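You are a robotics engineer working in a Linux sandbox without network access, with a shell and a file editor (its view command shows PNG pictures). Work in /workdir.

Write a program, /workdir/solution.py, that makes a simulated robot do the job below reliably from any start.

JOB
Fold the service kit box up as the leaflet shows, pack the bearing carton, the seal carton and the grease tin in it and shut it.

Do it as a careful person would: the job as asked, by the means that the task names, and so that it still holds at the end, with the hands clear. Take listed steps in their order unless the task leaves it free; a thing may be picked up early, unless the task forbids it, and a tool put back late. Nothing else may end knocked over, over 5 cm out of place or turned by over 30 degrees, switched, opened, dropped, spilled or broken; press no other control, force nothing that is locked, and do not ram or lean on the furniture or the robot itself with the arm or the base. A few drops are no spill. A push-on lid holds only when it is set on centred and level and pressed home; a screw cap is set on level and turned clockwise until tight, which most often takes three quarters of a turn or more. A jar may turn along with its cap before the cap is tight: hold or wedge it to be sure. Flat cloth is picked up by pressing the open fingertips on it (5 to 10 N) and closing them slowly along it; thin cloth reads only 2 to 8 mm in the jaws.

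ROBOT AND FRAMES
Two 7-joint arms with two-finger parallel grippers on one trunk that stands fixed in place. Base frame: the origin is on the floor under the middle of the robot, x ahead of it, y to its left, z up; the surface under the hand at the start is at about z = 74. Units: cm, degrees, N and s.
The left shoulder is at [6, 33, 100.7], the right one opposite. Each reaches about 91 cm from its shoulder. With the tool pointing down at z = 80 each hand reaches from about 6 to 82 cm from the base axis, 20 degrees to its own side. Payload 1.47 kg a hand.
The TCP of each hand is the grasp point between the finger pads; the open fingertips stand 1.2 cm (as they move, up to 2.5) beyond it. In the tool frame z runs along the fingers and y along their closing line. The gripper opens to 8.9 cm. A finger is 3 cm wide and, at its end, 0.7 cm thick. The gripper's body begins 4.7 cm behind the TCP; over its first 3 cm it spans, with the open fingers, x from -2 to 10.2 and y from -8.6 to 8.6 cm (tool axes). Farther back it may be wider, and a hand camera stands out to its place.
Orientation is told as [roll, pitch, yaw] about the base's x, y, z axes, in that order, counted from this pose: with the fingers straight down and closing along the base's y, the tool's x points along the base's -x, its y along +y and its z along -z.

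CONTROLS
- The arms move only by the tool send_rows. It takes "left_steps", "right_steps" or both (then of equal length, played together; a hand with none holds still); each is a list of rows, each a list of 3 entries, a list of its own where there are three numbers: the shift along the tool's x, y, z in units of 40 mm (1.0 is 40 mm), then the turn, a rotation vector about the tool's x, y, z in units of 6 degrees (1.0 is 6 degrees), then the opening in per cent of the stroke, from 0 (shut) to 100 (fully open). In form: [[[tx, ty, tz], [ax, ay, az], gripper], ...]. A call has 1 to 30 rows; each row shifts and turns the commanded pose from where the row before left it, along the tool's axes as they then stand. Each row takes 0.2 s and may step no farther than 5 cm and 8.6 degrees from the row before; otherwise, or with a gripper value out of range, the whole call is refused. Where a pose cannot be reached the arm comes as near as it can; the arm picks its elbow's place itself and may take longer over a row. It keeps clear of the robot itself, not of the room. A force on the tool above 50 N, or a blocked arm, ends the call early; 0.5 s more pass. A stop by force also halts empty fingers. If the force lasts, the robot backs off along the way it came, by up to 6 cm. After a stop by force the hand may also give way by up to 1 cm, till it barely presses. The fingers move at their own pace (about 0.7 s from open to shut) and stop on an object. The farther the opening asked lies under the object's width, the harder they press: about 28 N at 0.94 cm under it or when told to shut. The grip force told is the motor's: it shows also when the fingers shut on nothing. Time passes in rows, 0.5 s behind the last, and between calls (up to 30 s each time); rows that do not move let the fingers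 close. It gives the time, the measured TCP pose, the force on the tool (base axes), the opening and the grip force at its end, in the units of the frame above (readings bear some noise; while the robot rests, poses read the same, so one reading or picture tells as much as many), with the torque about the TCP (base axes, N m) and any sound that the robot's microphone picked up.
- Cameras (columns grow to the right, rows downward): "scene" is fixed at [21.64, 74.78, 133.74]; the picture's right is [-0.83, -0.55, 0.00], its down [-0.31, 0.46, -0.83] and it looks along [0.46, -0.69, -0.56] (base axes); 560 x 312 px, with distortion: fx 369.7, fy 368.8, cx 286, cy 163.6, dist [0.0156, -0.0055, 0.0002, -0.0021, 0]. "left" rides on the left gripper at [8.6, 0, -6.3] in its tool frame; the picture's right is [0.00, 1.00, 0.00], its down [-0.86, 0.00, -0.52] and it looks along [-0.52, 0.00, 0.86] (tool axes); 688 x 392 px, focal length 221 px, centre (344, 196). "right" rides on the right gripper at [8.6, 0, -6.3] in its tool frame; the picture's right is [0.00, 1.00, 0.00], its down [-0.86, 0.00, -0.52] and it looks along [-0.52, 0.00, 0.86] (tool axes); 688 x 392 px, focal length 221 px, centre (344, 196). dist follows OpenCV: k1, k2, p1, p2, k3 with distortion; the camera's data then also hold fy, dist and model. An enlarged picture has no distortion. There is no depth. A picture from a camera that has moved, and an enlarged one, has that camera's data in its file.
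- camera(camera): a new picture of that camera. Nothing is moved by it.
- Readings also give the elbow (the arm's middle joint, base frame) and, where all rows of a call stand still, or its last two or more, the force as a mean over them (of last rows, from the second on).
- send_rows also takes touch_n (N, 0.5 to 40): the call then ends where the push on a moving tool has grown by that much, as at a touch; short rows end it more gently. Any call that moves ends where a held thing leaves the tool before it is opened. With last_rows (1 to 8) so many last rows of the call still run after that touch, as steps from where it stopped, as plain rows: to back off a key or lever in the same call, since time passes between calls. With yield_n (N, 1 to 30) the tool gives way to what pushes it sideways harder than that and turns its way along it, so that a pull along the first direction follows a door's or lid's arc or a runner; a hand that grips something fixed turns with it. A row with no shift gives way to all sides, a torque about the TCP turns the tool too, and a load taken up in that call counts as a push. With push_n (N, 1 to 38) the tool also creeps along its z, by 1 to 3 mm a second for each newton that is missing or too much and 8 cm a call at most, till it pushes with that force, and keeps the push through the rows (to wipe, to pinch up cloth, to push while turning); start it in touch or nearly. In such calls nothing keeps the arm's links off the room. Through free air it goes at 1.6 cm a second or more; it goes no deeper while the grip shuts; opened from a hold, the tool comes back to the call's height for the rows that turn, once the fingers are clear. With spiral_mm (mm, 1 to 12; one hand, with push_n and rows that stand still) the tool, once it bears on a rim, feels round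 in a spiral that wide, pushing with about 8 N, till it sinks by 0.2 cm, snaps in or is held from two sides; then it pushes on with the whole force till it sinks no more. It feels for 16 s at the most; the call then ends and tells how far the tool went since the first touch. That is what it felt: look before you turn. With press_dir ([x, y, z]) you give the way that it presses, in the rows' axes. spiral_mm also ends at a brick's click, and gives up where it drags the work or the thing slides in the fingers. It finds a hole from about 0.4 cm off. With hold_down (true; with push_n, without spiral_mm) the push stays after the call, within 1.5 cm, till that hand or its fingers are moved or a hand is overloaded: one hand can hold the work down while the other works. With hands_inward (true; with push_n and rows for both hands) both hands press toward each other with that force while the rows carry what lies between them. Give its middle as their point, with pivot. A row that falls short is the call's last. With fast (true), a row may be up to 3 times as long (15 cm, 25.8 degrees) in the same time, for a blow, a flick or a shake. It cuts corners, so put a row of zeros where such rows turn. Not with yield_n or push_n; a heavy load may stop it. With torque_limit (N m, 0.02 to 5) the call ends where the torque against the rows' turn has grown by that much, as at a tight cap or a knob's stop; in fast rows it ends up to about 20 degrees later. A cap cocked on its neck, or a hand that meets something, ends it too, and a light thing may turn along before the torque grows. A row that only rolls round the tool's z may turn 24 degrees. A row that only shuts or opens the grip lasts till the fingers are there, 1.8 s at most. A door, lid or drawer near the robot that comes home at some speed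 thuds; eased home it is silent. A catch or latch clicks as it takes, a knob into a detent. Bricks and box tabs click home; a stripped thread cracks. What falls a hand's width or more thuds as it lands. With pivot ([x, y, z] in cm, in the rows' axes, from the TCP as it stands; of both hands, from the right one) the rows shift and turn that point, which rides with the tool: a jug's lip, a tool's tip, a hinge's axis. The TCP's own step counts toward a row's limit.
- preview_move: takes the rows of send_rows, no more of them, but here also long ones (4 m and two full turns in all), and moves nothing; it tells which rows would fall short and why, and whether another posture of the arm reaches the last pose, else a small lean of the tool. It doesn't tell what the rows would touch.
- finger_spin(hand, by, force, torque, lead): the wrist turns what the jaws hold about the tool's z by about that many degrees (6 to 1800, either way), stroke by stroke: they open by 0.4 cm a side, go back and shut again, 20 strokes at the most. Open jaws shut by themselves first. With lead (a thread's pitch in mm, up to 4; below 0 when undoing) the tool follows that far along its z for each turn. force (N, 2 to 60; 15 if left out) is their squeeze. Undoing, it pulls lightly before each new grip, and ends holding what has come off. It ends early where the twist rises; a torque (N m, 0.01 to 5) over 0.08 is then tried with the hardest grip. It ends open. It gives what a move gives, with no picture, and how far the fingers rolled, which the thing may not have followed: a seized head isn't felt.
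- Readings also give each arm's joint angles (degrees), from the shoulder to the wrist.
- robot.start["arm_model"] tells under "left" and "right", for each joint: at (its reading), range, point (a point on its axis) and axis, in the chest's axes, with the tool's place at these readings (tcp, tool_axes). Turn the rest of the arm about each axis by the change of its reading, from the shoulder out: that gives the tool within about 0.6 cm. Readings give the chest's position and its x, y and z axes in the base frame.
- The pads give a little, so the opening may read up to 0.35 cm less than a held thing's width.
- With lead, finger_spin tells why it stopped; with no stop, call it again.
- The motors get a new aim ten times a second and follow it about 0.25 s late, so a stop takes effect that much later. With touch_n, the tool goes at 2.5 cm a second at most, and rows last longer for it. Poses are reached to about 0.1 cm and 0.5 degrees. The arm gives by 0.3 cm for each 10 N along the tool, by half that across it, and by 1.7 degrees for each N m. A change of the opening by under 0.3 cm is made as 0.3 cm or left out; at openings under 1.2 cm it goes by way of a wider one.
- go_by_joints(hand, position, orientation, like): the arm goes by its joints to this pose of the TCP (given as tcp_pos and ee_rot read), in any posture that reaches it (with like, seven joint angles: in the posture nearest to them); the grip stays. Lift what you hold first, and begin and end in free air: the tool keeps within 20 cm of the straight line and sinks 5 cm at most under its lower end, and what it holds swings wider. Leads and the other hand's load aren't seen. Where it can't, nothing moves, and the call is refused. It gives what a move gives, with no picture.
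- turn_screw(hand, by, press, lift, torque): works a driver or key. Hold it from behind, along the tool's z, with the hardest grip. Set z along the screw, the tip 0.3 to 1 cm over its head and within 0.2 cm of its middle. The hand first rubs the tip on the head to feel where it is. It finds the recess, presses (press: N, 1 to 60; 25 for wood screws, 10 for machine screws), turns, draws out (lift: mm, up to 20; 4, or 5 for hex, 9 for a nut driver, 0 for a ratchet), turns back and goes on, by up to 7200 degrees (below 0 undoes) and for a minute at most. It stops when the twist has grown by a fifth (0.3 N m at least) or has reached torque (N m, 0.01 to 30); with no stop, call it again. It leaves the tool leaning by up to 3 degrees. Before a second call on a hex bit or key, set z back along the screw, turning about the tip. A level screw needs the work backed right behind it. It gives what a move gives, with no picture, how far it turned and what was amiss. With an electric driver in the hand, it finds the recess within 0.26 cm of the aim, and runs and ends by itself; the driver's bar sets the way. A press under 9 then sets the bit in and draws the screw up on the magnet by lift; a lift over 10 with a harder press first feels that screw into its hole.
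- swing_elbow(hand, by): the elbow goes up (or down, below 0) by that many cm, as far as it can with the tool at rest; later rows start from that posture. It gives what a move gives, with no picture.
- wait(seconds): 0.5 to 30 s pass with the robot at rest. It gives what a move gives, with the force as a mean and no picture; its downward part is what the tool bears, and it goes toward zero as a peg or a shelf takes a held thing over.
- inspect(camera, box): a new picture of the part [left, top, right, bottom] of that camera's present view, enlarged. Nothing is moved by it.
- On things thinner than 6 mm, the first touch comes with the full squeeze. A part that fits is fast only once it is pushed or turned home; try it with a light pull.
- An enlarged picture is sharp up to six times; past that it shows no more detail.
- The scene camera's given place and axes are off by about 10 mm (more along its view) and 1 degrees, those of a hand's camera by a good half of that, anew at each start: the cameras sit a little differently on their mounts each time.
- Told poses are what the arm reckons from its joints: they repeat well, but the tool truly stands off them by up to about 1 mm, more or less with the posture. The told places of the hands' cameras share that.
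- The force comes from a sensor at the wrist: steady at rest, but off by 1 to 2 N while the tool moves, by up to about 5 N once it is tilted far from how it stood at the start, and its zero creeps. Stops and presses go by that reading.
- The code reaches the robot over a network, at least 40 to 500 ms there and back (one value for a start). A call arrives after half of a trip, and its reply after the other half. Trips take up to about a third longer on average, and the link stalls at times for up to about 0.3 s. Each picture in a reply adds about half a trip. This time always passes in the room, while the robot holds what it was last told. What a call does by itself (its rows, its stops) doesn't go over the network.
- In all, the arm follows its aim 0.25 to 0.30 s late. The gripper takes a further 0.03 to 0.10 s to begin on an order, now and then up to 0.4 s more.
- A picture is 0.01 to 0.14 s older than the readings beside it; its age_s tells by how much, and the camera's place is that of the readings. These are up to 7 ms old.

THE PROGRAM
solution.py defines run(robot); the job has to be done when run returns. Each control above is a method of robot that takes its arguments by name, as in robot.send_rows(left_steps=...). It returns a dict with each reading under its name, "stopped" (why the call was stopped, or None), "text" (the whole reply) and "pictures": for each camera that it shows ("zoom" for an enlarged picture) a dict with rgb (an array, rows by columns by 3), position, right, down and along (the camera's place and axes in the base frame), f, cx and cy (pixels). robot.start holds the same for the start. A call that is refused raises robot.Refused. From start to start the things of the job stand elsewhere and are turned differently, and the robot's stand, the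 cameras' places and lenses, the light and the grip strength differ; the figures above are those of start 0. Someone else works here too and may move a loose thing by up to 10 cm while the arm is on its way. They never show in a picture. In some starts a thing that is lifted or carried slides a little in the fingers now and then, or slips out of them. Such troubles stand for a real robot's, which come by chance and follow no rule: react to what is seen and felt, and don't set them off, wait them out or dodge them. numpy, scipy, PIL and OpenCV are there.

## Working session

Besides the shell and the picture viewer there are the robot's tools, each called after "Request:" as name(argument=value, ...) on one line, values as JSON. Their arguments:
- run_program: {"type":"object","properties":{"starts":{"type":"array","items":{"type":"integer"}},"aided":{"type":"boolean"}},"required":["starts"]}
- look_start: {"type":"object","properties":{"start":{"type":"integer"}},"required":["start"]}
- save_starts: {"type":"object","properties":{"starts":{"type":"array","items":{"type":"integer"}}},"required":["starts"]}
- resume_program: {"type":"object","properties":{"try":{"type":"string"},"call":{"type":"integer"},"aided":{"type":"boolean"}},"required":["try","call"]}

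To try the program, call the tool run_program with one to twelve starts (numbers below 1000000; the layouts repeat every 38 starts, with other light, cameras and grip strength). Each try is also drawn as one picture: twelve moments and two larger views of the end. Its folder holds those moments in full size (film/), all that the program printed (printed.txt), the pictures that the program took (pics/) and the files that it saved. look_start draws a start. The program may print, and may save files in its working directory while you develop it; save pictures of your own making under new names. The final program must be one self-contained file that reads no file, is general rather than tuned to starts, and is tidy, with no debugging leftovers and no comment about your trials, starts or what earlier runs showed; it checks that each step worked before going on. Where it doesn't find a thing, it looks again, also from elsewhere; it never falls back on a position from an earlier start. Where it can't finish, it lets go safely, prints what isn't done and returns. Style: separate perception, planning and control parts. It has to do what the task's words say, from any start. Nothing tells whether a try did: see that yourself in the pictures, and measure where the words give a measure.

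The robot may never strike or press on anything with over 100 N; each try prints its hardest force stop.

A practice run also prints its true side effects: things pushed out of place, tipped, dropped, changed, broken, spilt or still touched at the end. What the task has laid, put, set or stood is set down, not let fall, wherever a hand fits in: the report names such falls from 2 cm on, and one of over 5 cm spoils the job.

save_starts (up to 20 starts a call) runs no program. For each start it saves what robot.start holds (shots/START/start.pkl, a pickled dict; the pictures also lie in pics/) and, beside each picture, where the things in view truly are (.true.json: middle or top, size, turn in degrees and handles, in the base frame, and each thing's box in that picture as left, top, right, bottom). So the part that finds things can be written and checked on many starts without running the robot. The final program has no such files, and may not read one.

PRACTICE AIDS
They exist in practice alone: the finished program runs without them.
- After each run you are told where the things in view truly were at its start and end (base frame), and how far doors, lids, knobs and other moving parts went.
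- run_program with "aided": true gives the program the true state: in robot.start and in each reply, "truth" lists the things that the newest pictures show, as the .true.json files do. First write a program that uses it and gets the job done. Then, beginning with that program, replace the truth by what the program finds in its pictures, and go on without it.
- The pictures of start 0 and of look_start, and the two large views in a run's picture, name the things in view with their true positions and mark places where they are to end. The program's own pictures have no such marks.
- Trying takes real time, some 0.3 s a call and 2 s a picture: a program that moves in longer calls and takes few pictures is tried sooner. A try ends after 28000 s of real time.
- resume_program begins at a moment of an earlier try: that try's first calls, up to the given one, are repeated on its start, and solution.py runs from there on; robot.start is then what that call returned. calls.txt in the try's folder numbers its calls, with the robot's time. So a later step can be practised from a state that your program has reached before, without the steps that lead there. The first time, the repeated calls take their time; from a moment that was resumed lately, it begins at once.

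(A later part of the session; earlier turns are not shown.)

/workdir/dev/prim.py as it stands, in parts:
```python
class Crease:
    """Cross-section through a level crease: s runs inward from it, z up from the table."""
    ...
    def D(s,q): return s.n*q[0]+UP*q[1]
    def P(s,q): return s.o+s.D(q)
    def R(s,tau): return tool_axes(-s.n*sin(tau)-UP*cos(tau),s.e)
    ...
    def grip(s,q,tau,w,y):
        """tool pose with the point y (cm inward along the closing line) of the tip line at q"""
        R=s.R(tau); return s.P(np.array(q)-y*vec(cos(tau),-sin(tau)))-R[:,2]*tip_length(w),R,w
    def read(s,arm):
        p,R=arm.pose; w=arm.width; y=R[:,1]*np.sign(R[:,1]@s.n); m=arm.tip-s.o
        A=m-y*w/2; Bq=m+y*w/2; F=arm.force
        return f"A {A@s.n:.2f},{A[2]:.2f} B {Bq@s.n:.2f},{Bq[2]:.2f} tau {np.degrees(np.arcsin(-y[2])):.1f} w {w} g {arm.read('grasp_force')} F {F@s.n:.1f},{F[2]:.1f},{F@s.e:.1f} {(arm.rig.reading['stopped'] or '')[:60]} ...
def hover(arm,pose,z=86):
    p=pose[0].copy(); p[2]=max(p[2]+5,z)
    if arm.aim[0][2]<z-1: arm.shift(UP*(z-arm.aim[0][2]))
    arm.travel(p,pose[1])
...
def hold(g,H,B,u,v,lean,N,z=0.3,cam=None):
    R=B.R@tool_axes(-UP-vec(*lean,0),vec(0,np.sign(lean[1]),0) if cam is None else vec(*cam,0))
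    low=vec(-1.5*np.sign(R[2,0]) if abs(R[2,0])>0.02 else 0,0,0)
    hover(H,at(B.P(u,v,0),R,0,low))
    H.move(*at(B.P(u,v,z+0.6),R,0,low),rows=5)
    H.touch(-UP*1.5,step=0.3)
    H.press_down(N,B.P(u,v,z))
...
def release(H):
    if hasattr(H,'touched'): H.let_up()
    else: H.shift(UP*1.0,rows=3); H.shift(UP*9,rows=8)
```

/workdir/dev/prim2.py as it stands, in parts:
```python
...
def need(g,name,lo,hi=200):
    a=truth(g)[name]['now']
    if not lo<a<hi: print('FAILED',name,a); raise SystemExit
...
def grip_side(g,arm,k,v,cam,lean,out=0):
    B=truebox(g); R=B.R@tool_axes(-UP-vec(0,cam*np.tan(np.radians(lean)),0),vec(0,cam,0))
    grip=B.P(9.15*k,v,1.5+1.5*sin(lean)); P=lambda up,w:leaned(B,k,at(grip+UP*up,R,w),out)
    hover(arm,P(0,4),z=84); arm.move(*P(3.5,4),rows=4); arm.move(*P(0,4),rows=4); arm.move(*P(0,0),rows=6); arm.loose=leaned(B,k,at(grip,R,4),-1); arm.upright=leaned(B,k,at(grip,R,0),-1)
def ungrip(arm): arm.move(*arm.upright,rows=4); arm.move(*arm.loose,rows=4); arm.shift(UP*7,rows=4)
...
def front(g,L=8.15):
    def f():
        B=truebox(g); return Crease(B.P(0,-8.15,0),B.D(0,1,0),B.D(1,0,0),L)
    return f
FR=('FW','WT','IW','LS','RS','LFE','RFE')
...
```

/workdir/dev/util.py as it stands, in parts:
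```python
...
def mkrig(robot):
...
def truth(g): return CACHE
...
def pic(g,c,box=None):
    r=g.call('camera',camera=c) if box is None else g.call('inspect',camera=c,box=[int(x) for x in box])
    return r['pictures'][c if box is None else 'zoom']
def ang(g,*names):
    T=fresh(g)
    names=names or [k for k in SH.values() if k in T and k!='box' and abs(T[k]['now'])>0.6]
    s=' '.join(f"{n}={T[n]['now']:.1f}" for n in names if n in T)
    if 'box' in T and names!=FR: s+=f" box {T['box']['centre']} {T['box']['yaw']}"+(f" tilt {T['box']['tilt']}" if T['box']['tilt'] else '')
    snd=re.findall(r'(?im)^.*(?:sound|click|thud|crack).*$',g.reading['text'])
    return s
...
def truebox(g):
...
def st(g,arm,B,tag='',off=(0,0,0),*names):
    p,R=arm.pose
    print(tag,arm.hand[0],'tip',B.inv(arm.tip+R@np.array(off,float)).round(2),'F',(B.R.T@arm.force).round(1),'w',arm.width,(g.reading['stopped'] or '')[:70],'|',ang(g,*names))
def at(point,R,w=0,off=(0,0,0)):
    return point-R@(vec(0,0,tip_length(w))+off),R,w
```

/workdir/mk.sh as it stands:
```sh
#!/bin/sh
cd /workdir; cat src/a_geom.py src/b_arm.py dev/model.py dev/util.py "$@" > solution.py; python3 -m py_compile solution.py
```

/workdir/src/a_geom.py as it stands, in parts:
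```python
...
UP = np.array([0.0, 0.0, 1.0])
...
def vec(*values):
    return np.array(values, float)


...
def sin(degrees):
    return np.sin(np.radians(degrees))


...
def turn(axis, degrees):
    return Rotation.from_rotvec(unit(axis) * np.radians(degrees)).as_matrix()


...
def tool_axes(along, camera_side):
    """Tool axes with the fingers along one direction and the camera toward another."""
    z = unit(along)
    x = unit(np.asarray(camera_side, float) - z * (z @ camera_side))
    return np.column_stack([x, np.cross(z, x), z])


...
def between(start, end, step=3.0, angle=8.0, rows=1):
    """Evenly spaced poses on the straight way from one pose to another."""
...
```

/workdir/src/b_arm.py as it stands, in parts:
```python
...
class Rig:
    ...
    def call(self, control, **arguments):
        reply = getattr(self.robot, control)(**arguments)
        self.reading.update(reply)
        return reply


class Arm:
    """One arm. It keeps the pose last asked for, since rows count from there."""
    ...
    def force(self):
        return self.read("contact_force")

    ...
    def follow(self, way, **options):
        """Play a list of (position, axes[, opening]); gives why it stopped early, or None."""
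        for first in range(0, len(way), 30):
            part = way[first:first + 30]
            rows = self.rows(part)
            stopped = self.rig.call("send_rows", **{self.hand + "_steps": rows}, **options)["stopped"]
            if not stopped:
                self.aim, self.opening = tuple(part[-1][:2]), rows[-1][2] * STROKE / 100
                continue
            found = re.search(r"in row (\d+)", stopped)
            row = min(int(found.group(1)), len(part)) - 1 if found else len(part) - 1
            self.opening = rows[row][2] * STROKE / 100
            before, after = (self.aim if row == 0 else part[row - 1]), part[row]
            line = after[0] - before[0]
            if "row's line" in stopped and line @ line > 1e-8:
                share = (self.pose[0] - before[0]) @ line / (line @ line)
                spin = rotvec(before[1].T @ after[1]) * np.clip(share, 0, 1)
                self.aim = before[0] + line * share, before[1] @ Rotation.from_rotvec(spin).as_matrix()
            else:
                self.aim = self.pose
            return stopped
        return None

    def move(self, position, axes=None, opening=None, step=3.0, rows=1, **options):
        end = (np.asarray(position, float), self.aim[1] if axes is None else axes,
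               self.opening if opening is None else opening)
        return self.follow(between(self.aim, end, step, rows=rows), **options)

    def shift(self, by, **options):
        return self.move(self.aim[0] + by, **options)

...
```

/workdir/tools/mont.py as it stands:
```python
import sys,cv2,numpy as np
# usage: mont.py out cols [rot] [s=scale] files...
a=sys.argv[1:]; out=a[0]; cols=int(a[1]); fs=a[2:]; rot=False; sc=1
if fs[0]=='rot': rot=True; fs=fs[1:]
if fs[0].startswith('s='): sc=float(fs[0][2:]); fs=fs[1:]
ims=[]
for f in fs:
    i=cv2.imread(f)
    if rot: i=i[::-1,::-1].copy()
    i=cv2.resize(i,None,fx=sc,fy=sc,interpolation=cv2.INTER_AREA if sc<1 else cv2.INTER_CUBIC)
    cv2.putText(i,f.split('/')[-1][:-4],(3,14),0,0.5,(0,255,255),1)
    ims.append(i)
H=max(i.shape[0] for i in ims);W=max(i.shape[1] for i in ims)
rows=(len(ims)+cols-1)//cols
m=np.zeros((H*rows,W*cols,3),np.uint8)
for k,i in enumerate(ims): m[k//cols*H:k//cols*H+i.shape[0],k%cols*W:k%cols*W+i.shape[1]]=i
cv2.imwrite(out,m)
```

Request:
resume_program(try="046_start33", call=298, aided=true)

```text
start 33: the program ran to its end; ended at 582 s after 15 calls; force stops 0; side effects: kit box is still touched; picture: runs/047_start33/film.png
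truly, at the start (base frame, cm): service kit box middle [53.2, -4.5, 74.1], turned -7.0 degrees; bearing carton middle [48.8, -34.0, 74.8], turned 114.0 degrees; service kit box inside top [53.3, -4.3, 74.3], turned -7.0 degrees; seal carton middle [58.8, -47.4, 74.8], turned 176.0 degrees; grease tin middle [73.7, 26.6, 74.9], turned 94.0 degrees; service kit box left back ear middle [43.5, 6.8, 74.1], turned to 0.0 degrees (shut 90.0, open 0.0); service kit box left lid wing middle [45.5, 16.5, 74.1], turned to 0.0 degrees (shut 90.0, open 0.0); service kit box left side middle [42.3, -3.1, 74.1], turned to 0.0 degrees (shut 90.0, open 0.0); service kit box back wall middle [54.4, 5.6, 74.1], turned to -0.0 degrees (shut 90.0, open 0.0); service kit box lid middle [55.6, 15.0, 74.1], turned to 0.0 degrees (shut 90.0, open 0.0); service kit box left front ear middle [41.1, -13.2, 74.1], turned to 0.0 degrees (shut 90.0, open 0.0); service kit box inner wall middle [51.5, -18.9, 74.1], turned to 0.0 degrees (shut 90.0, open 0.0); service kit box wall top middle [51.8, -16.7, 74.1], turned to 0.0 degrees (shut 90.0, open 0.0); service kit box front wall middle [52.1, -14.5, 74.1], turned to -0.0 degrees (shut 90.0, open 0.0); service kit box lid flap middle [56.6, 24.1, 74.1], turned to 0.0 degrees (shut 90.0, open 0.0); service kit box right lid wing middle [65.7, 14.1, 74.1], turned to 0.0 degrees (shut 90.0, open 0.0)
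truly, at the end (base frame, cm): service kit box middle [50.9, -4.5, 74.1], turned -8.0 degrees; bearing carton middle [48.8, -34.0, 74.8], turned 114.0 degrees; service kit box inside top [50.9, -4.3, 74.3], turned -8.0 degrees; seal carton middle [58.8, -47.4, 74.8], turned 176.0 degrees; grease tin middle [73.7, 26.6, 74.9], turned 94.0 degrees; service kit box wall top middle [49.8, -12.3, 78.0], turned to 76.2 degrees (shut 90.0, open 0.0); service kit box inner wall middle [49.9, -11.9, 76.2], turned to 102.4 degrees (shut 90.0, open 0.0); service kit box front wall middle [49.8, -12.6, 76.1], turned to 89.4 degrees (shut 90.0, open 0.0); service kit box back wall middle [52.3, 5.5, 74.2], turned to 0.0 degrees (shut 90.0, open 0.0); service kit box right back ear middle [59.0, 2.6, 76.0], turned to 80.0 degrees (shut 90.0, open 0.0); service kit box left back ear middle [45.1, 4.6, 76.0], turned to 79.7 degrees (shut 90.0, open 0.0); service kit box right front ear middle [56.5, -13.2, 76.0], turned to 89.5 degrees (shut 90.0, open 0.0); service kit box left front ear middle [43.1, -11.3, 76.0], turned to 89.5 degrees (shut 90.0, open 0.0); service kit box right side middle [60.0, -5.8, 76.1], turned to 90.1 degrees (shut 90.0, open 0.0); service kit box left side middle [41.9, -3.2, 76.1], turned to 90.1 degrees (shut 90.0, open 0.0); service kit box lid middle [53.7, 14.9, 74.2], turned to -0.0 degrees (shut 90.0, open 0.0)
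truly, parts that move: service kit box left back ear turns from 90 (shut) to 0 (open) degrees: 0 at the start, -45.4 to 154 on the way, 79.7 at the end; service kit box left lid wing turns from 90 (shut) to 0 (open) degrees: 0 at the start, 0 to 0 on the way, 0 at the end; service kit box left side turns from 90 (shut) to 0 (open) degrees: 0 at the start, 0 to 96.1 on the way, 90.1 at the end; service kit box back wall turns from 90 (shut) to 0 (open) degrees: -0 at the start, -0.9 to 0.1 on the way, 0 at the end; service kit box lid turns from 90 (shut) to 0 (open) degrees: 0 at the start, -0.3 to 0.2 on the way, -0 at the end; service kit box left front ear turns from 90 (shut) to 0 (open) degrees: 0 at the start, -45.3 to 154.6 on the way, 89.5 at the end; service kit box inner wall turns from 90 (shut) to 0 (open) degrees: 0 at the start, -1.5 to 106.3 on the way, 102.4 at the end; service kit box wall top turns from 90 (shut) to 0 (open) degrees: 0 at the start, 0 to 97.2 on the way, 76.2 at the end
A -0.21,1.95 B 2.78,2.25 tau -5.6 w 3.01 g 2.5 F 1.6,2.3,1.0  FW=86.5 WT=91.4 IW=40.3 LS=90.0 RS=90.0 LFE=89.3 RFE=89.3
 go 3.2 1.3 A -0.26,1.31 B 3.10,1.33 tau -0.2 w 3.36 g 1.8 F -0.5,4.0,0.6  FW=87.6 WT=97.2 IW=41.1 box [50.9, -4.4, 74.1] -8.0
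 go 2.9 0.55 A -0.41,0.37 B 3.02,0.38 tau -0.1 w 3.43 g 13.2 F -0.9,-2.2,3.2  FW=85.5 WT=80.0 IW=59.9 box [50.9, -4.5, 74.1] -8.0
 go 2.4 0.5 A -0.17,0.54 B 2.28,0.55 tau -0.3 w 2.45 g 4.7 F -3.3,1.2,0.3  FW=89.0 WT=94.4 IW=61.4 box [50.9, -4.5, 74.1] -8.0
 go 2.0 0.65 A -0.17,0.53 B 2.17,0.55 tau -0.6 w 2.34 g 11.0 F -1.2,-3.7,2.7  FW=88.4 WT=94.7 IW=62.6 box [50.9, -4.5, 74.1] -8.0
 go 1.6 0.8 A -0.18,0.59 B 1.81,0.62 tau -0.7 w 1.99 g 11.9 F 0.6,-6.5,3.8  FW=88.2 WT=83.9 IW=79.4 box [50.9, -4.5, 74.2] -8.0
 go 1.2 0.85 A -0.17,0.63 B 1.33,0.64 tau -0.4 w 1.5 g 9.0 F -1.0,-4.0,2.7  FW=88.7 WT=73.6 IW=97.1 box [50.9, -4.5, 74.1] -8.0
 go 0.8 0.85 A -0.18,0.69 B 0.76,0.69 tau 0.0 w 0.94 g 6.6 F -0.8,-3.2,0.1  FW=89.8 WT=74.0 IW=106.3 box [50.9, -4.5, 74.1] -8.0
 go 0.3 0.85 A -0.21,0.69 B 0.73,0.69 tau -0.1 w 0.94 g 6.4 F -0.9,-3.7,-0.7  FW=89.8 WT=74.2 IW=106.1 box [50.9, -4.5, 74.1] -8.0
 go 0.3 0.5 A -0.21,0.68 B 0.73,0.68 tau -0.1 w 0.94 g 6.5 F -2.4,4.5,-2.0  FW=89.7 WT=75.0 IW=105.4 box [50.9, -4.5, 74.1] -8.0
 go 1.3 0.5 A -0.34,0.45 B 1.27,0.46 tau -0.1 w 1.61 g 0.1 F -0.3,-0.3,0.7  FW=89.4 WT=75.8 IW=102.8 box [50.9, -4.5, 74.1] -8.0
 go 2.5 0.5 A -1.52,0.45 B 2.47,0.46 tau -0.1 w 3.99 g 0.1 F -0.3,-0.2,0.7  FW=89.4 WT=76.0 IW=102.6 box [50.9, -4.5, 74.1] -8.0
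FW=89.4 WT=76.2 IW=102.4 LS=90.1 RS=90.1 LFE=89.5 RFE=89.5
```

```bash
cd /workdir; ls runs/047_start33 runs/047_start33/pics | head -50; tail -20 runs/047_start33/calls.txt | cut -c1-300; grep -il click -r runs/*/printed.txt runs/*/calls.txt | head; cat runs/047_start33/printed.txt | head -30 | cut -c1-200
```

```text
runs/047_start33:
calls.txt
film
film.png
pics
printed.txt
solution.py

runs/047_start33/pics:
352_right.json
352_right.png
364_right.json
364_right.png
294 550.2 s send_rows
295 551.6 s send_rows
296 553.6 s send_rows
297 555.0 s send_rows
298 557.2 s send_rows
299 557.3 s camera
300 558.6 s send_rows
301 561.1 s send_rows
302 562.3 s send_rows
303 564.3 s send_rows
304 565.5 s send_rows
305 567.0 s send_rows
306 568.2 s send_rows
307 569.7 s send_rows
308 575.7 s send_rows
309 576.9 s send_rows
310 577.0 s camera
311 578.9 s send_rows
312 580.4 s send_rows
313 581.5 s send_rows
A -0.21,1.95 B 2.78,2.25 tau -5.6 w 3.01 g 2.5 F 1.6,2.3,1.0  FW=86.5 WT=91.4 IW=40.3 LS=90.0 RS=90.0 LFE=89.3 RFE=89.3
 go 3.2 1.3 A -0.26,1.31 B 3.10,1.33 tau -0.2 w 3.36 g 1.8 F -0.5,4.0,0.6  FW=87.6 WT=97.2 IW=41.1 box [50.9, -4.4, 74.1] -8.0
 go 2.9 0.55 A -0.41,0.37 B 3.02,0.38 tau -0.1 w 3.43 g 13.2 F -0.9,-2.2,3.2  FW=85.5 WT=80.0 IW=59.9 box [50.9, -4.5, 74.1] -8.0
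 go 2.4 0.5 A -0.17,0.54 B 2.28,0.55 tau -0.3 w 2.45 g 4.7 F -3.3,1.2,0.3  FW=89.0 WT=94.4 IW=61.4 box [50.9, -4.5, 74.1] -8.0
 go 2.0 0.65 A -0.17,0.53 B 2.17,0.55 tau -0.6 w 2.34 g 11.0 F -1.2,-3.7,2.7  FW=88.4 WT=94.7 IW=62.6 box [50.9, -4.5, 74.1] -8.0
 go 1.6 0.8 A -0.18,0.59 B 1.81,0.62 tau -0.7 w 1.99 g 11.9 F 0.6,-6.5,3.8  FW=88.2 WT=83.9 IW=79.4 box [50.9, -4.5, 74.2] -8.0
 go 1.2 0.85 A -0.17,0.63 B 1.33,0.64 tau -0.4 w 1.5 g 9.0 F -1.0,-4.0,2.7  FW=88.7 WT=73.6 IW=97.1 box [50.9, -4.5, 74.1] -8.0
 go 0.8 0.85 A -0.18,0.69 B 0.76,0.69 tau 0.0 w 0.94 g 6.6 F -0.8,-3.2,0.1  FW=89.8 WT=74.0 IW=106.3 box [50.9, -4.5, 74.1] -8.0
 go 0.3 0.85 A -0.21,0.69 B 0.73,0.69 tau -0.1 w 0.94 g 6.4 F -0.9,-3.7,-0.7  FW=89.8 WT=74.2 IW=106.1 box [50.9, -4.5, 74.1] -8.0
 go 0.3 0.5 A -0.21,0.68 B 0.73,0.68 tau -0.1 w 0.94 g 6.5 F -2.4,4.5,-2.0  FW=89.7 WT=75.0 IW=105.4 box [50.9, -4.5, 74.1] -8.0
 go 1.3 0.5 A -0.34,0.45 B 1.27,0.46 tau -0.1 w 1.61 g 0.1 F -0.3,-0.3,0.7  FW=89.4 WT=75.8 IW=102.8 box [50.9, -4.5, 74.1] -8.0
 go 2.5 0.5 A -1.52,0.45 B 2.47,0.46 tau -0.1 w 3.99 g 0.1 F -0.3,-0.2,0.7  FW=89.4 WT=76.0 IW=102.6 box [50.9, -4.5, 74.1] -8.0
FW=89.4 WT=76.2 IW=102.4 LS=90.1 RS=90.1 LFE=89.5 RFE=89.5
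```

View /workdir/runs/047_start33/film.png

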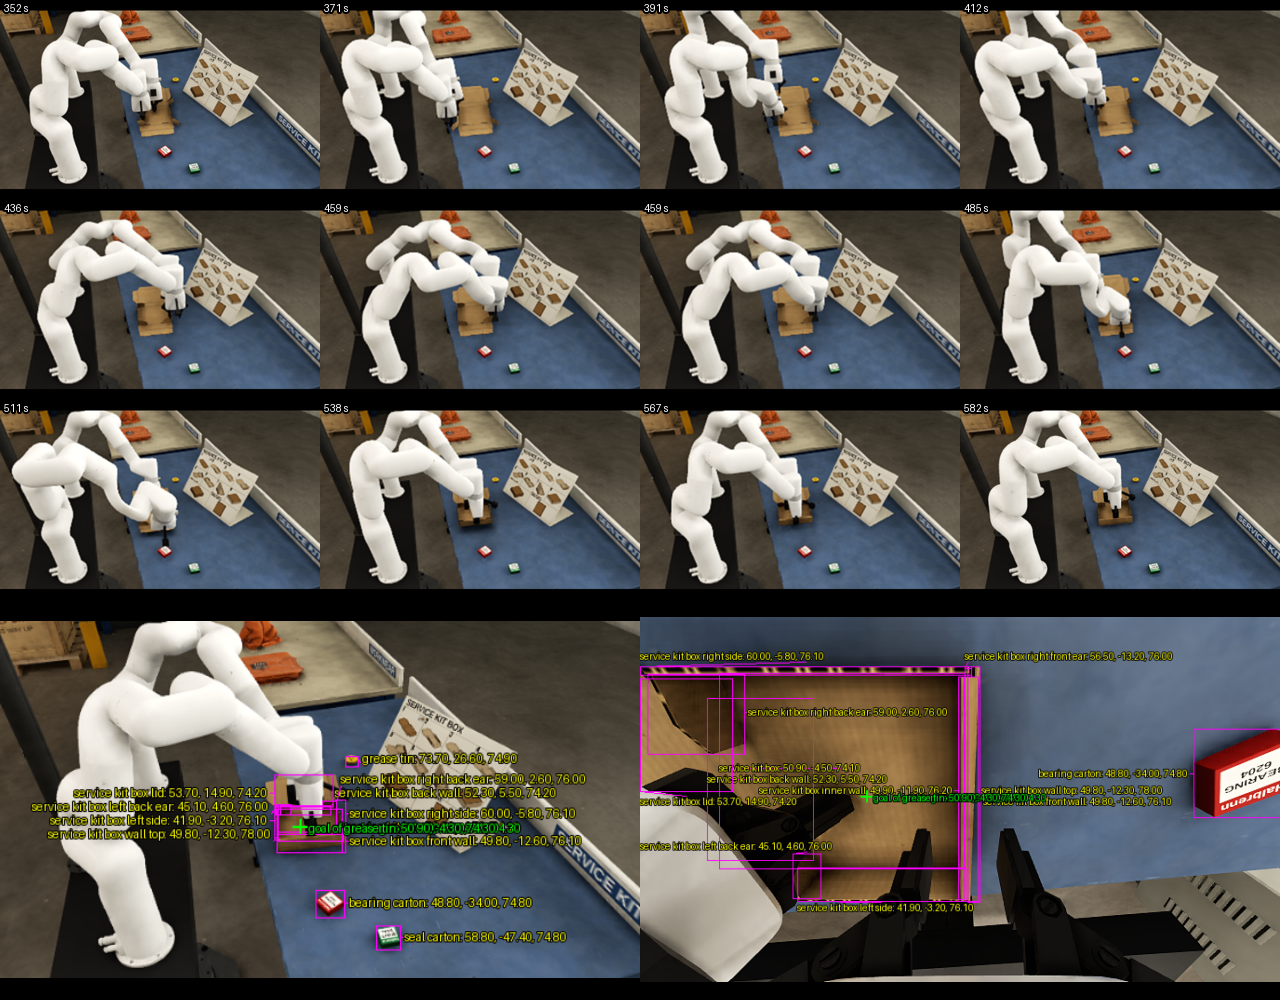

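```bash
cd /workdir; cat > dev/f10.py <<'EOF'
def run(robot):
    g=mkrig(robot); F,K=g.arms['right'],g.arms['left']; arm=F
    pic(g,'right'); S=front(g)()
    print([k for k in g.reading if 'sound' in k.lower()], [k for k in g.reading])
    print({k:v for k,v in truth(g)['IW'].items()})
    arm.move(*S.grip((0.6,6),0,0,0),rows=5)
    arm.move(*S.grip((0.6,4.7),0,0,0),rows=3)
    for z in np.arange(4.4,3.0,-0.2):
        arm.move(*S.grip((0.6,z),0,0,0),rows=2); print(round(z,2),S.read(arm),ang(g,*FR[:3]))
        if arm.force[2]>30: break
    print(g.reading['text'][:1500])
    arm.shift(UP*6); print(ang(g,*FR))
EOF
./mk.sh dev/prim.py dev/prim2.py dev/f10.py
```

```text
(no output)
```

Request:
resume_program(try="047_start33", call=313, aided=true)

```text
start 33: the program ran to its end; ended at 594 s after 12 calls; force stops 0; side effects: kit box is still touched; picture: runs/048_start33/film.png
truly, at the start (base frame, cm): service kit box middle [53.2, -4.5, 74.1], turned -7.0 degrees; bearing carton middle [48.8, -34.0, 74.8], turned 114.0 degrees; service kit box inside top [53.3, -4.3, 74.3], turned -7.0 degrees; seal carton middle [58.8, -47.4, 74.8], turned 176.0 degrees; grease tin middle [73.7, 26.6, 74.9], turned 94.0 degrees; service kit box left back ear middle [43.5, 6.8, 74.1], turned to 0.0 degrees (shut 90.0, open 0.0); service kit box left lid wing middle [45.5, 16.5, 74.1], turned to 0.0 degrees (shut 90.0, open 0.0); service kit box left side middle [42.3, -3.1, 74.1], turned to 0.0 degrees (shut 90.0, open 0.0); service kit box back wall middle [54.4, 5.6, 74.1], turned to -0.0 degrees (shut 90.0, open 0.0); service kit box lid middle [55.6, 15.0, 74.1], turned to 0.0 degrees (shut 90.0, open 0.0); service kit box left front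 ear middle [41.1, -13.2, 74.1], turned to 0.0 degrees (shut 90.0, open 0.0); service kit box inner wall middle [51.5, -18.9, 74.1], turned to 0.0 degrees (shut 90.0, open 0.0); service kit box wall top middle [51.8, -16.7, 74.1], turned to 0.0 degrees (shut 90.0, open 0.0); service kit box front wall middle [52.1, -14.5, 74.1], turned to -0.0 degrees (shut 90.0, open 0.0); service kit box lid flap middle [56.6, 24.1, 74.1], turned to 0.0 degrees (shut 90.0, open 0.0); service kit box right lid wing middle [65.7, 14.1, 74.1], turned to 0.0 degrees (shut 90.0, open 0.0)
truly, at the end (base frame, cm): service kit box middle [50.9, -4.5, 74.1], turned -8.0 degrees; bearing carton middle [48.8, -34.0, 74.8], turned 114.0 degrees; service kit box inside top [50.9, -4.4, 74.3], turned -8.0 degrees; seal carton middle [58.8, -47.4, 74.8], turned 176.0 degrees; grease tin middle [73.7, 26.6, 74.9], turned 94.0 degrees; service kit box back wall middle [52.3, 5.5, 74.2], turned to 0.0 degrees (shut 90.0, open 0.0); service kit box wall top middle [49.8, -12.3, 77.9], turned to 92.1 degrees (shut 90.0, open 0.0); service kit box right back ear middle [59.0, 2.6, 76.0], turned to 79.9 degrees (shut 90.0, open 0.0); service kit box left back ear middle [45.1, 4.6, 76.0], turned to 79.7 degrees (shut 90.0, open 0.0); service kit box inner wall middle [49.9, -11.9, 76.1], turned to 86.9 degrees (shut 90.0, open 0.0); service kit box front wall middle [49.8, -12.6, 76.1], turned to 89.2 degrees (shut 90.0, open 0.0); service kit box right side middle [60.0, -5.8, 76.1], turned to 90.1 degrees (shut 90.0, open 0.0); service kit box left side middle [41.9, -3.2, 76.1], turned to 90.1 degrees (shut 90.0, open 0.0); service kit box left front ear middle [43.1, -11.3, 76.0], turned to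 89.5 degrees (shut 90.0, open 0.0); service kit box right front ear middle [56.5, -13.2, 76.0], turned to 89.5 degrees (shut 90.0, open 0.0); service kit box lid middle [53.7, 14.9, 74.2], turned to -0.0 degrees (shut 90.0, open 0.0)
truly, parts that move: service kit box left back ear turns from 90 (shut) to 0 (open) degrees: 0 at the start, 0 to 79.7 on the way, 79.7 at the end; service kit box left lid wing turns from 90 (shut) to 0 (open) degrees: 0 at the start, 0 to 0 on the way, 0 at the end; service kit box left side turns from 90 (shut) to 0 (open) degrees: 0 at the start, 0 to 90.1 on the way, 90.1 at the end; service kit box back wall turns from 90 (shut) to 0 (open) degrees: -0 at the start, -0 to 0.1 on the way, 0 at the end; service kit box lid turns from 90 (shut) to 0 (open) degrees: 0 at the start, -0.1 to 0 on the way, -0 at the end; service kit box left front ear turns from 90 (shut) to 0 (open) degrees: 0 at the start, 0 to 90.2 on the way, 89.5 at the end; service kit box inner wall turns from 90 (shut) to 0 (open) degrees: 0 at the start, 0 to 106.3 on the way, 86.9 at the end; service kit box wall top turns from 90 (shut) to 0 (open) degrees: 0 at the start, 0 to 97.2 on the way, 92.1 at the end
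ext', 't', 'left_tcp_pos', 'left_ee_rot', 'left_contact_force', 'left_still pressing with', 'left_ft_torque', 'left_width', 'left_grasp_force', 'left_joint angles', 'left_elbow', 'right_tcp_pos', 'right_ee_rot', 'right_contact_force', 'right_ft_torque', 'right_width', 'right_grasp_force', 'right_joint angles', 'right_elbow', "right joints allow a turn about the tool's z of", 'chest position', 'chest axes', 'truth', 'pictures', 'arm_model', 'taken']
{'name': 'service kit box inner wall', 'centre': [49.9, -11.9, 76.2], 'handles': [[49.9, -11.9, 75.2]], 'moves': 'turns', 'axis': [-0.99, 0.14, 0.0], 'pivot': [49.8, -12.0, 78.1], 'now': 102.4, 'shut_open': [90.0, 0.0]}
4.4 A 0.64,4.43 B 0.64,4.43 tau -0.1 w 0.0 g 23.0 F -0.4,0.1,0.9  FW=89.4 WT=76.7 IW=101.9 box [50.9, -4.5, 74.1] -8.0
4.2 A 0.66,4.27 B 0.66,4.27 tau -0.1 w 0.0 g 22.3 F -1.1,0.9,1.4  FW=89.4 WT=77.3 IW=101.3 box [50.9, -4.5, 74.1] -8.0
   !! heard: click, click
4.0 A 0.65,4.19 B 0.65,4.19 tau -0.1 w 0.0 g 22.3 F -1.3,3.8,-0.7  FW=89.3 WT=80.9 IW=97.9 box [50.9, -4.5, 74.1] -8.0
3.8 A 0.68,4.17 B 0.68,4.17 tau -0.1 w 0.0 g 22.9 F -2.3,7.2,-1.0  FW=89.7 WT=80.9 IW=97.9 box [50.9, -4.5, 74.1] -8.0
3.6 A 0.74,4.16 B 0.74,4.16 tau -0.2 w 0.0 g 22.2 F -2.3,11.5,-3.6  FW=90.7 WT=81.0 IW=97.8 box [50.9, -4.5, 74.1] -8.0
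3.4 A 0.75,4.13 B 0.75,4.13 tau -0.2 w 0.0 g 22.2 F -3.5,15.4,-5.3  FW=90.7 WT=83.8 IW=95.1 box [50.9, -4.5, 74.1] -8.0
3.2 A 0.78,4.10 B 0.78,4.10 tau -0.1 w 0.0 g 22.6 F -4.1,17.5,-6.1  FW=90.7 WT=86.8 IW=92.1 box [50.9, -4.5, 74.1] -8.0
3.0 A 0.80,4.05 B 0.80,4.05 tau -0.1 w 0.0 g 22.5 F -5.4,21.8,-7.8  FW=90.8 WT=92.0 IW=86.8 box [50.9, -4.5, 74.1] -8.0
t: 593.4
left_tcp_pos: [51.41, -0.99, 77.09]
left_ee_rot: [-0.1, -21.6, -97.5]
left_contact_force: [1.7, 1.8, 28.8]
left_still pressing with: 27.5
left_ft_torque: [0.3, -0.02, -0.03]
left_width: 0.0
left_grasp_force: 22.2
left_joint angles: [20.8, 31.5, 12.4, 113.1, 27.4, 30.2, 90.3]
left_elbow: [24.01, 25.02, 122.99]
right_tcp_pos: [49.91, -11.79, 80.47]
right_ee_rot: [-0.1, 0.0, 172.0]
right_contact_force: [-8.5, -4.2, 21.8]
right_ft_torque: [0.03, 0.33, -0.01]
right_width: 0.0
right_grasp_force: 22.5
right_joint angles: [35.2, 17.8, -9.7, 123.9, 5.0, 38.6, 30.1]
right_elbow: [17.79, -25.69, 127.0]
right joints allow a turn about the tool's z of: [180.0, -250.0]
chest position: [-0.09, 0.03, 100.69]
chest axes: [[1.0, 0.0, 0.001], [0.0, 1.0, -0.0001], [-0.001, 0.0001, 1.0]]
FW=89.2 WT=92.1 IW=86.9 LS=90.1 RS=90.1 LFE=89.5 RFE=89.5
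```

```bash
cd /workdir; cat > dev/prim3.py <<'EOF'
def flap(g,L=3.04,cam=1):
    def f():
        B=truebox(g); return Crease(B.P(0,27.26,0),B.D(0,-1,0),B.D(cam,0,0),L)
    return f
def grip_front(g,arm,u,lean,cam=1):
    B=truebox(g); R=B.R@tool_axes(-UP+vec(np.tan(np.radians(lean)),0,0),vec(cam,0,0))
    grip=B.P(u,-7.82,1.5+1.5*abs(sin(lean)))
    hover(arm,at(grip,R,4),z=84); arm.move(*at(grip+UP*3.5,R,4),rows=4); arm.move(*at(grip,R,4),rows=4); arm.move(*at(grip+UP*.3,R,0),rows=6)
    arm.loose=at(grip,R,4); arm.upright=arm.aim
def tip2(g,P,arm,name,hinge,inward,end=50,back=24,up=0.0):
    B=truebox(g); o=B.P(*hinge,0.15); axis=np.cross(B.D(*inward,0),UP); p0,R0=arm.aim
    def arc(phi):
        T=turn(axis,phi); return o+T@(p0-o)+UP*up*sin(phi),T@R0
    for a,b in ((0,15),(15,32),(32,end),(end,back)):
        arm.follow([arc(x) for x in np.linspace(a,b,9)[1:]]); st(g,arm,B,' tip',(0,0,0),name,'BW','LID')
    release(P)
    arm.follow([arc(x) for x in np.linspace(back,0,9)[1:]]); ungrip(arm); print(' tipped',ang(g,name,'BW','LID'))
EOF
cat > dev/f11.py <<'EOF'
def run(robot):
    g=mkrig(robot); F,K=g.arms['right'],g.arms['left']
    release(K); pic(g,'scene'); pic(g,'left')
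    for k,n in ((-1,'LW'),(1,'RW')):
        hold(g,K,truebox(g),10.5*k,20,(0.12*k,0.3),30,cam=(0,1))
        grip_front(g,F,-6*k,-20*-k)
        tip2(g,K,F,n,(8.7*k,0),(-k,0),end=45,up=0.6); pic(g,'left'); need(g,n,8)
    hold(g,K,truebox(g),0,29,(0,0.35),30,cam=(1,0))
    grip_side(g,F,-1,0,-1,20)
    tip2(g,K,F,'FL',(0,27.26),(0,-1),end=45); pic(g,'left'); print(ang(g))
EOF
./mk.sh dev/prim.py dev/prim2.py dev/prim3.py dev/f11.py; tail -1 runs/048_start33/calls.txt
```

```text
325 594.4 s send_rows
```

Request:
resume_program(try="048_start33", call=325, aided=true)

```text
start 33: the program crashed; ended at 624 s after 19 calls; force stops 1, the hardest at 50 N; side effects: kit box front is still touched; kit box inner is still touched; picture: runs/049_start33/film.png
truly, at the start (base frame, cm): service kit box middle [53.2, -4.5, 74.1], turned -7.0 degrees; bearing carton middle [48.8, -34.0, 74.8], turned 114.0 degrees; service kit box inside top [53.3, -4.3, 74.3], turned -7.0 degrees; seal carton middle [58.8, -47.4, 74.8], turned 176.0 degrees; grease tin middle [73.7, 26.6, 74.9], turned 94.0 degrees; service kit box left back ear middle [43.5, 6.8, 74.1], turned to 0.0 degrees (shut 90.0, open 0.0); service kit box left lid wing middle [45.5, 16.5, 74.1], turned to 0.0 degrees (shut 90.0, open 0.0); service kit box left side middle [42.3, -3.1, 74.1], turned to 0.0 degrees (shut 90.0, open 0.0); service kit box back wall middle [54.4, 5.6, 74.1], turned to -0.0 degrees (shut 90.0, open 0.0); service kit box lid middle [55.6, 15.0, 74.1], turned to 0.0 degrees (shut 90.0, open 0.0); service kit box left front ear middle [41.1, -13.2, 74.1], turned to 0.0 degrees (shut 90.0, open 0.0); service kit box inner wall middle [51.5, -18.9, 74.1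], turned to 0.0 degrees (shut 90.0, open 0.0); service kit box wall top middle [51.8, -16.7, 74.1], turned to 0.0 degrees (shut 90.0, open 0.0); service kit box front wall middle [52.1, -14.5, 74.1], turned to -0.0 degrees (shut 90.0, open 0.0); service kit box lid flap middle [56.6, 24.1, 74.1], turned to 0.0 degrees (shut 90.0, open 0.0); service kit box right lid wing middle [65.7, 14.1, 74.1], turned to 0.0 degrees (shut 90.0, open 0.0)
truly, at the end (base frame, cm): service kit box middle [48.8, -4.2, 79.7], turned -10.0 degrees; bearing carton middle [48.8, -34.0, 74.8], turned 114.0 degrees; service kit box inside top [48.7, -4.0, 79.9], turned -10.0 degrees; seal carton middle [58.8, -47.4, 74.8], turned 176.0 degrees; grease tin middle [73.7, 26.6, 74.9], turned 94.0 degrees; service kit box wall top middle [45.3, -11.5, 82.8], turned to 91.9 degrees (shut 90.0, open 0.0); service kit box front wall middle [46.3, -12.0, 81.3], turned to 89.9 degrees (shut 90.0, open 0.0); service kit box inner wall middle [46.5, -11.4, 81.2], turned to 88.8 degrees (shut 90.0, open 0.0); service kit box right side middle [55.0, -5.2, 86.6], turned to 90.1 degrees (shut 90.0, open 0.0); service kit box lid middle [51.9, 15.2, 80.0], turned to -0.1 degrees (shut 90.0, open 0.0); service kit box left lid wing middle [43.6, 16.9, 74.6], turned to 20.4 degrees (shut 90.0, open 0.0); service kit box left front ear middle [41.0, -10.8, 77.3], turned to 89.5 degrees (shut 90.0, open 0.0); service kit box left back ear middle [43.4, 5.1, 77.3], turned to 79.6 degrees (shut 90.0, open 0.0); service kit box lid flap middle [53.3, 24.2, 80.2], turned to 0.0 degrees (shut 90.0, open 0.0); service kit box back wall middle [50.4, 5.8, 79.8], turned to 1.1 degrees (shut 90.0, open 0.0); service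 kit box right back ear middle [54.7, 3.1, 85.4], turned to 79.9 degrees (shut 90.0, open 0.0)
truly, parts that move: service kit box left back ear turns from 90 (shut) to 0 (open) degrees: 0 at the start, 0 to 79.7 on the way, 79.6 at the end; service kit box left lid wing turns from 90 (shut) to 0 (open) degrees: 0 at the start, 0 to 40.7 on the way, 20.4 at the end; service kit box left side turns from 90 (shut) to 0 (open) degrees: 0 at the start, 0 to 90.1 on the way, 90.1 at the end; service kit box back wall turns from 90 (shut) to 0 (open) degrees: -0 at the start, -2.4 to 1.1 on the way, 1.1 at the end; service kit box lid turns from 90 (shut) to 0 (open) degrees: 0 at the start, -0.1 to 3.4 on the way, -0.1 at the end; service kit box left front ear turns from 90 (shut) to 0 (open) degrees: 0 at the start, 0 to 90.2 on the way, 89.5 at the end; service kit box inner wall turns from 90 (shut) to 0 (open) degrees: 0 at the start, 0 to 102.4 on the way, 88.8 at the end; service kit box wall top turns from 90 (shut) to 0 (open) degrees: 0 at the start, 0 to 92.1 on the way, 91.9 at the end
 tip r tip [ 4.86 -7.8   6.07] F [-0.7  1.2 -1.6] w 0.94  | LW=14.2 BW=-0.5 LID=1.2 box [49.8, -4.3, 76.9] -8.0 tilt 16
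 tip r tip [ 2.55 -7.8   9.91] F [-0.9  1.8 -2.9] w 0.94  | LW=28.9 BW=-1.2 LID=2.1 box [48.7, -4.1, 79.3] -8.0 tilt 33
 tip r tip [ 0.14 -7.85 12.37] F [ 0.3  1.5 -3.1] w 0.94  | LW=40.7 BW=-2.4 LID=3.4 box [47.5, -3.9, 80.9] -9.0 tilt 46
 tip r tip [ 2.52 -8.01 10.37] F [ 1.9 -1.   1.1] w 0.94 stopped in row 6 (left hand): the force on the tool passed its limit a | LW=25.1 BW=-0.1 LID=0.1 box [49.0, -4.2, 79.7] -10.0 tilt 35
Traceback (most recent call last):
  File "solution.py", line 537, in run
    tip2(g,K,F,n,(8.7*k,0),(-k,0),end=45,up=0.6); pic(g,'left'); need(g,n,8)
    ~~~~^^^^^^^^^^^^^^^^^^^^^^^^^^^^^^^^^^^^^^^^
  File "solution.py", line 530, in tip2
    arm.follow([arc(x) for x in np.linspace(back,0,9)[1:]]); ungrip(arm); print(' tipped',ang(g,name,'BW','LID'))
    ~~~~~~~~~~^^^^^^^^^^^^^^^^^^^^^^^^^^^^^^^^^^^^^^^^^^^^^
  File "solution.py", line 186, in follow
    stopped = self.rig.call("send_rows", **{self.hand + "_steps": rows}, **options)["stopped"]
              ~~~~~~~~~~~~~^^^^^^^^^^^^^^^^^^^^^^^^^^^^^^^^^^^^^^^^^^^^^^^^^^^^^^^^
  File "solution.py", line 257, in call
    r=plain(c,**k); seen(g)
  File "solution.py", line 136, in call
    reply = getattr(self.robot, control)(**arguments)
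Refused: row 1 steps farther than a row can; nothing moved
```

```bash
cd /workdir; ls runs/049_start33/film | tail -5; python3 tools/mont.py v/m.png 2 runs/049_start33/film/$(ls runs/049_start33/film | sed -n 9p) runs/049_start33/film/$(ls runs/049_start33/film | sed -n 12p); tail -8 runs/049_start33/calls.txt
```

```text
07_598s.png
08_598s.png
09_624s.png
10_624s.png
11_624s.png
336 609.2 s send_rows
337 610.6 s send_rows
338 612.8 s send_rows
339 615.0 s send_rows
340 617.3 s send_rows
341 619.5 s send_rows
342 621.3 s send_rows
343 623.7 s send_rows
```

View /workdir/runs/049_start33/film.png

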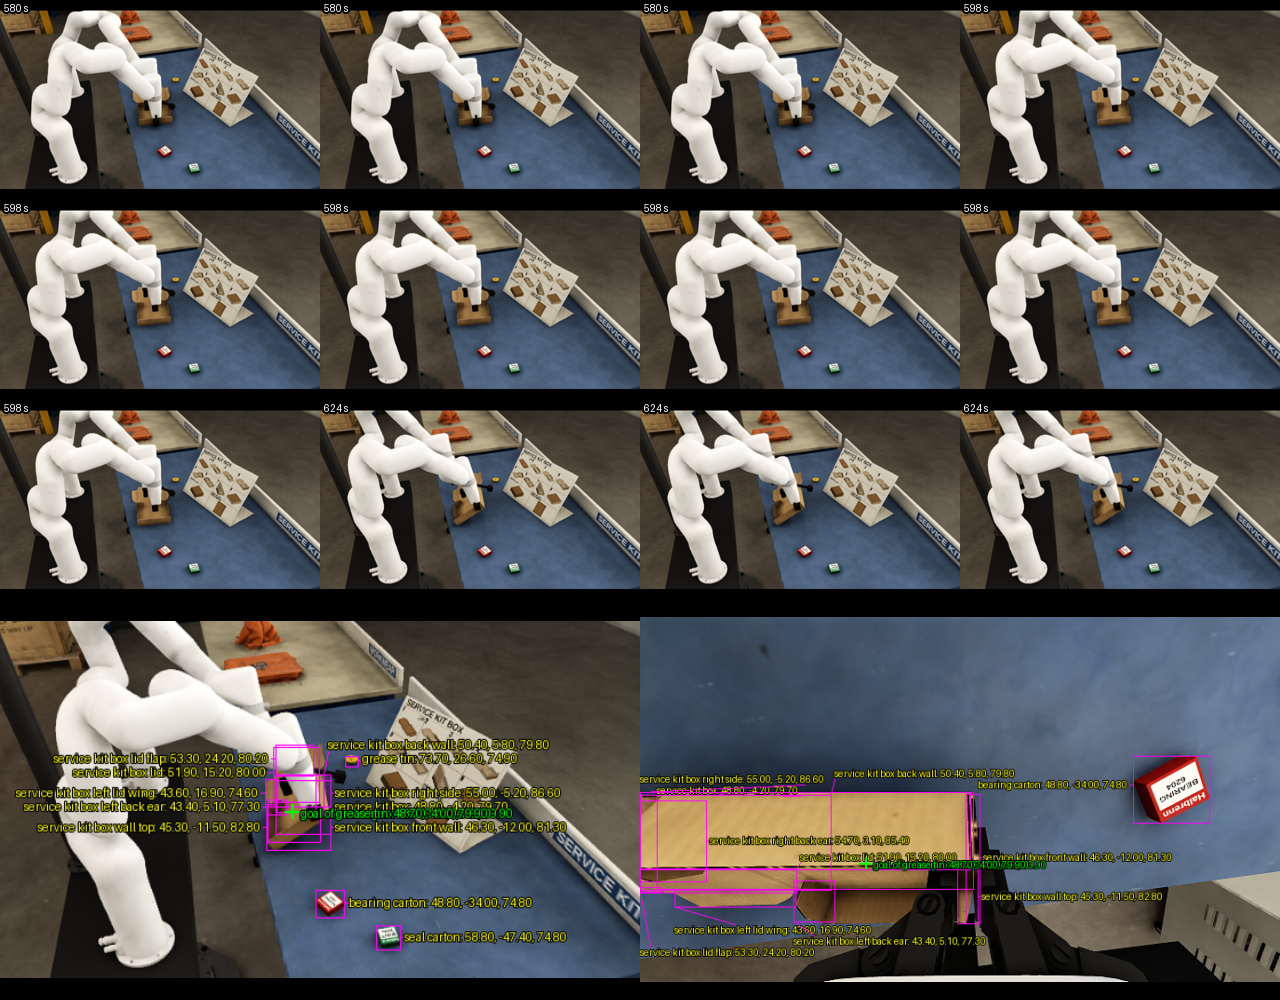

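```bash
cd /workdir; python3 - <<'EOF'
import re
s=open('src/b_arm.py').read()
s=s.replace('''        """Play a list of (position, axes[, opening]); gives why it stopped early, or None."""
        for first''','''        """Play a list of (position, axes[, opening]); gives why it stopped early, or None."""
        way = [pose for start, end in zip([self.aim] + way, way) for pose in between(start, end, 4.5, 8.4)]
        for first''')
s=s.replace('''        self.reading.update(reply)
        return reply''','''        self.reading.update(reply)
        for hand, arm in self.arms.items():
            if f"({hand} hand)" in (reply["stopped"] or "") and hand + "_steps" not in arguments:
                arm.aim = arm.pose
        return reply''')
open('src/b_arm.py','w').write(s)
s=open('dev/prim3.py').read()
s=s.replace("((0,15),(15,32),(32,end),(end,back))","((0,15),(15,32),(32,end))").replace("np.linspace(back,0,9)","np.linspace(end,0,14)").replace("name,'BW','LID')\n    release","name,'BW','LID'); print('   pin',P.force)\n    release")
open('dev/prim3.py','w').write(s)
EOF
sed -i 's/,30,cam/,24,cam/' dev/f11.py; ./mk.sh dev/prim.py dev/prim2.py dev/prim3.py dev/f11.py
```

```text
(no output)
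```

Request:
resume_program(try="048_start33", call=325, aided=true)

```text
start 33: the program ran to its end; ended at 697 s after 58 calls; force stops 0; side effects: none; picture: runs/050_start33/film.png
truly, at the start (base frame, cm): service kit box middle [53.2, -4.5, 74.1], turned -7.0 degrees; bearing carton middle [48.8, -34.0, 74.8], turned 114.0 degrees; service kit box inside top [53.3, -4.3, 74.3], turned -7.0 degrees; seal carton middle [58.8, -47.4, 74.8], turned 176.0 degrees; grease tin middle [73.7, 26.6, 74.9], turned 94.0 degrees; service kit box left back ear middle [43.5, 6.8, 74.1], turned to 0.0 degrees (shut 90.0, open 0.0); service kit box left lid wing middle [45.5, 16.5, 74.1], turned to 0.0 degrees (shut 90.0, open 0.0); service kit box left side middle [42.3, -3.1, 74.1], turned to 0.0 degrees (shut 90.0, open 0.0); service kit box back wall middle [54.4, 5.6, 74.1], turned to -0.0 degrees (shut 90.0, open 0.0); service kit box lid middle [55.6, 15.0, 74.1], turned to 0.0 degrees (shut 90.0, open 0.0); service kit box left front ear middle [41.1, -13.2, 74.1], turned to 0.0 degrees (shut 90.0, open 0.0); service kit box inner wall middle [51.5, -18.9, 74.1], turned to 0.0 degrees (shut 90.0, open 0.0); service kit box wall top middle [51.8, -16.7, 74.1], turned to 0.0 degrees (shut 90.0, open 0.0); service kit box front wall middle [52.1, -14.5, 74.1], turned to -0.0 degrees (shut 90.0, open 0.0); service kit box lid flap middle [56.6, 24.1, 74.1], turned to 0.0 degrees (shut 90.0, open 0.0); service kit box right lid wing middle [65.7, 14.1, 74.1], turned to 0.0 degrees (shut 90.0, open 0.0)
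truly, at the end (base frame, cm): service kit box middle [50.2, -4.3, 74.2], turned -8.0 degrees; bearing carton middle [48.8, -34.0, 74.8], turned 114.0 degrees; service kit box inside top [50.2, -4.1, 74.3], turned -8.0 degrees; seal carton middle [58.8, -47.4, 74.8], turned 176.0 degrees; grease tin middle [73.7, 26.6, 74.9], turned 94.0 degrees; service kit box left side middle [41.2, -3.0, 76.1], turned to 90.3 degrees (shut 90.0, open 0.0); service kit box lid flap middle [54.1, 24.1, 74.7], turned to 20.7 degrees (shut 90.0, open 0.0); service kit box left front ear middle [42.4, -11.1, 76.0], turned to 89.5 degrees (shut 90.0, open 0.0); service kit box left back ear middle [44.4, 4.8, 76.0], turned to 79.3 degrees (shut 90.0, open 0.0); service kit box wall top middle [49.2, -12.1, 78.0], turned to 87.4 degrees (shut 90.0, open 0.0); service kit box lid middle [52.9, 15.2, 74.1], turned to 0.1 degrees (shut 90.0, open 0.0); service kit box inner wall middle [49.2, -11.7, 76.1], turned to 91.5 degrees (shut 90.0, open 0.0); service kit box front wall middle [49.1, -12.4, 76.1], turned to 89.2 degrees (shut 90.0, open 0.0); service kit box left lid wing middle [42.9, 16.8, 74.5], turned to 16.1 degrees (shut 90.0, open 0.0); service kit box right lid wing middle [62.9, 14.1, 74.6], turned to 18.9 degrees (shut 90.0, open 0.0); service kit box back wall middle [51.6, 5.7, 74.2], turned to -0.1 degrees (shut 90.0, open 0.0)
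truly, parts that move: service kit box left back ear turns from 90 (shut) to 0 (open) degrees: 0 at the start, 0 to 79.7 on the way, 79.3 at the end; service kit box left lid wing turns from 90 (shut) to 0 (open) degrees: 0 at the start, 0 to 31.2 on the way, 16.1 at the end; service kit box left side turns from 90 (shut) to 0 (open) degrees: 0 at the start, 0 to 90.3 on the way, 90.3 at the end; service kit box back wall turns from 90 (shut) to 0 (open) degrees: -0 at the start, -2.4 to 2.2 on the way, -0.1 at the end; service kit box lid turns from 90 (shut) to 0 (open) degrees: 0 at the start, -0.2 to 6 on the way, 0.1 at the end; service kit box left front ear turns from 90 (shut) to 0 (open) degrees: 0 at the start, 0 to 89.5 on the way, 89.5 at the end; service kit box inner wall turns from 90 (shut) to 0 (open) degrees: 0 at the start, 0 to 92 on the way, 91.5 at the end; service kit box wall top turns from 90 (shut) to 0 (open) degrees: 0 at the start, 0 to 92.2 on the way, 87.4 at the end
 tip r tip [ 4.92 -7.79  6.06] F [ 1.   0.6 -1.5] w 0.94  | LW=14.1 BW=-0.2 LID=1.0 box [49.8, -4.3, 76.9] -9.0 tilt 16
   pin [-0.7  0.9 25.9]
 tip r tip [ 2.58 -7.77  9.97] F [ 0.4  1.4 -3.1] w 0.94  | LW=29.0 BW=-1.5 LID=2.5 box [48.6, -4.1, 79.4] -9.0 tilt 33
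   pin [-2.4  2.  27.3]
 tip r tip [ 0.25 -7.99 12.33] F [ 2.  -1.2 -2.6] w 1.15  | LW=31.2 BW=-2.4 LID=6.0 box [47.4, -4.1, 80.8] -11.0 tilt 39
   pin [ 1.8  0.4 22.2]
 tipped LW=16.2 BW=0.0 LID=-0.0 box [50.0, -4.4, 74.2] -8.0
 tip r tip [-4.89 -7.82  6.08] F [ 2.3  1.2 -1.6] w 0.94  | RW=15.4 BW=-0.4 LID=1.0 box [50.5, -4.5, 77.1] -8.0 tilt 18
   pin [ 0.9 -0.8 24.7]
 tip r tip [-2.64 -7.78  9.98] F [ 0.5  2.  -1.7] w 0.94  | RW=30.3 BW=-0.7 LID=1.6 box [51.7, -4.6, 79.5] -8.0 tilt 35
   pin [ 0.6 -0.7 25.1]
 tip r tip [-0.17 -7.75 12.37] F [ 0.2  1.7 -1.3] w 0.94  | RW=42.1 BW=-1.1 LID=2.2 box [53.0, -4.8, 81.0] -8.0 tilt 47
   pin [ 0.5 -0.5 25.3]
 tipped RW=18.9 BW=-0.0 LID=0.0 box [50.2, -4.4, 74.2] -8.0
 tip r tip [-9.16  1.31  8.97] F [ 0.5 -0.9 -0.6] w 0.28  | FL=14.3 BW=-1.3 LID=1.9 box [50.3, -3.5, 81.2] -8.0 tilt 15
   pin [ 0.6 -0.9 23.1]
 tip r tip [-9.18  5.02 16.17] F [ 1.  -2.3 -0.1] w 0.28  | FL=31.3 BW=-1.5 LID=2.1 box [50.7, -0.4, 88.6] -8.0 tilt 32
   pin [ 0.8 -1.2 22.7]
 tip r tip [-9.19  9.2  20.78] F [ 1.3 -2.1  1. ] w 0.28  | FL=44.4 BW=-1.3 LID=2.0 box [51.2, 3.5, 93.4] -8.0 tilt 45
   pin [ 0.1 -1.1 23.8]
 tipped FL=20.7 BW=-0.1 LID=0.1 box [50.2, -4.3, 74.2] -8.0
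LS=90.3 RFE=89.5 LBE=79.3 FW=89.2 WT=87.4 IW=91.5 LW=16.1 RW=18.9 FL=20.7 box [50.2, -4.3, 74.2] -8.0
```

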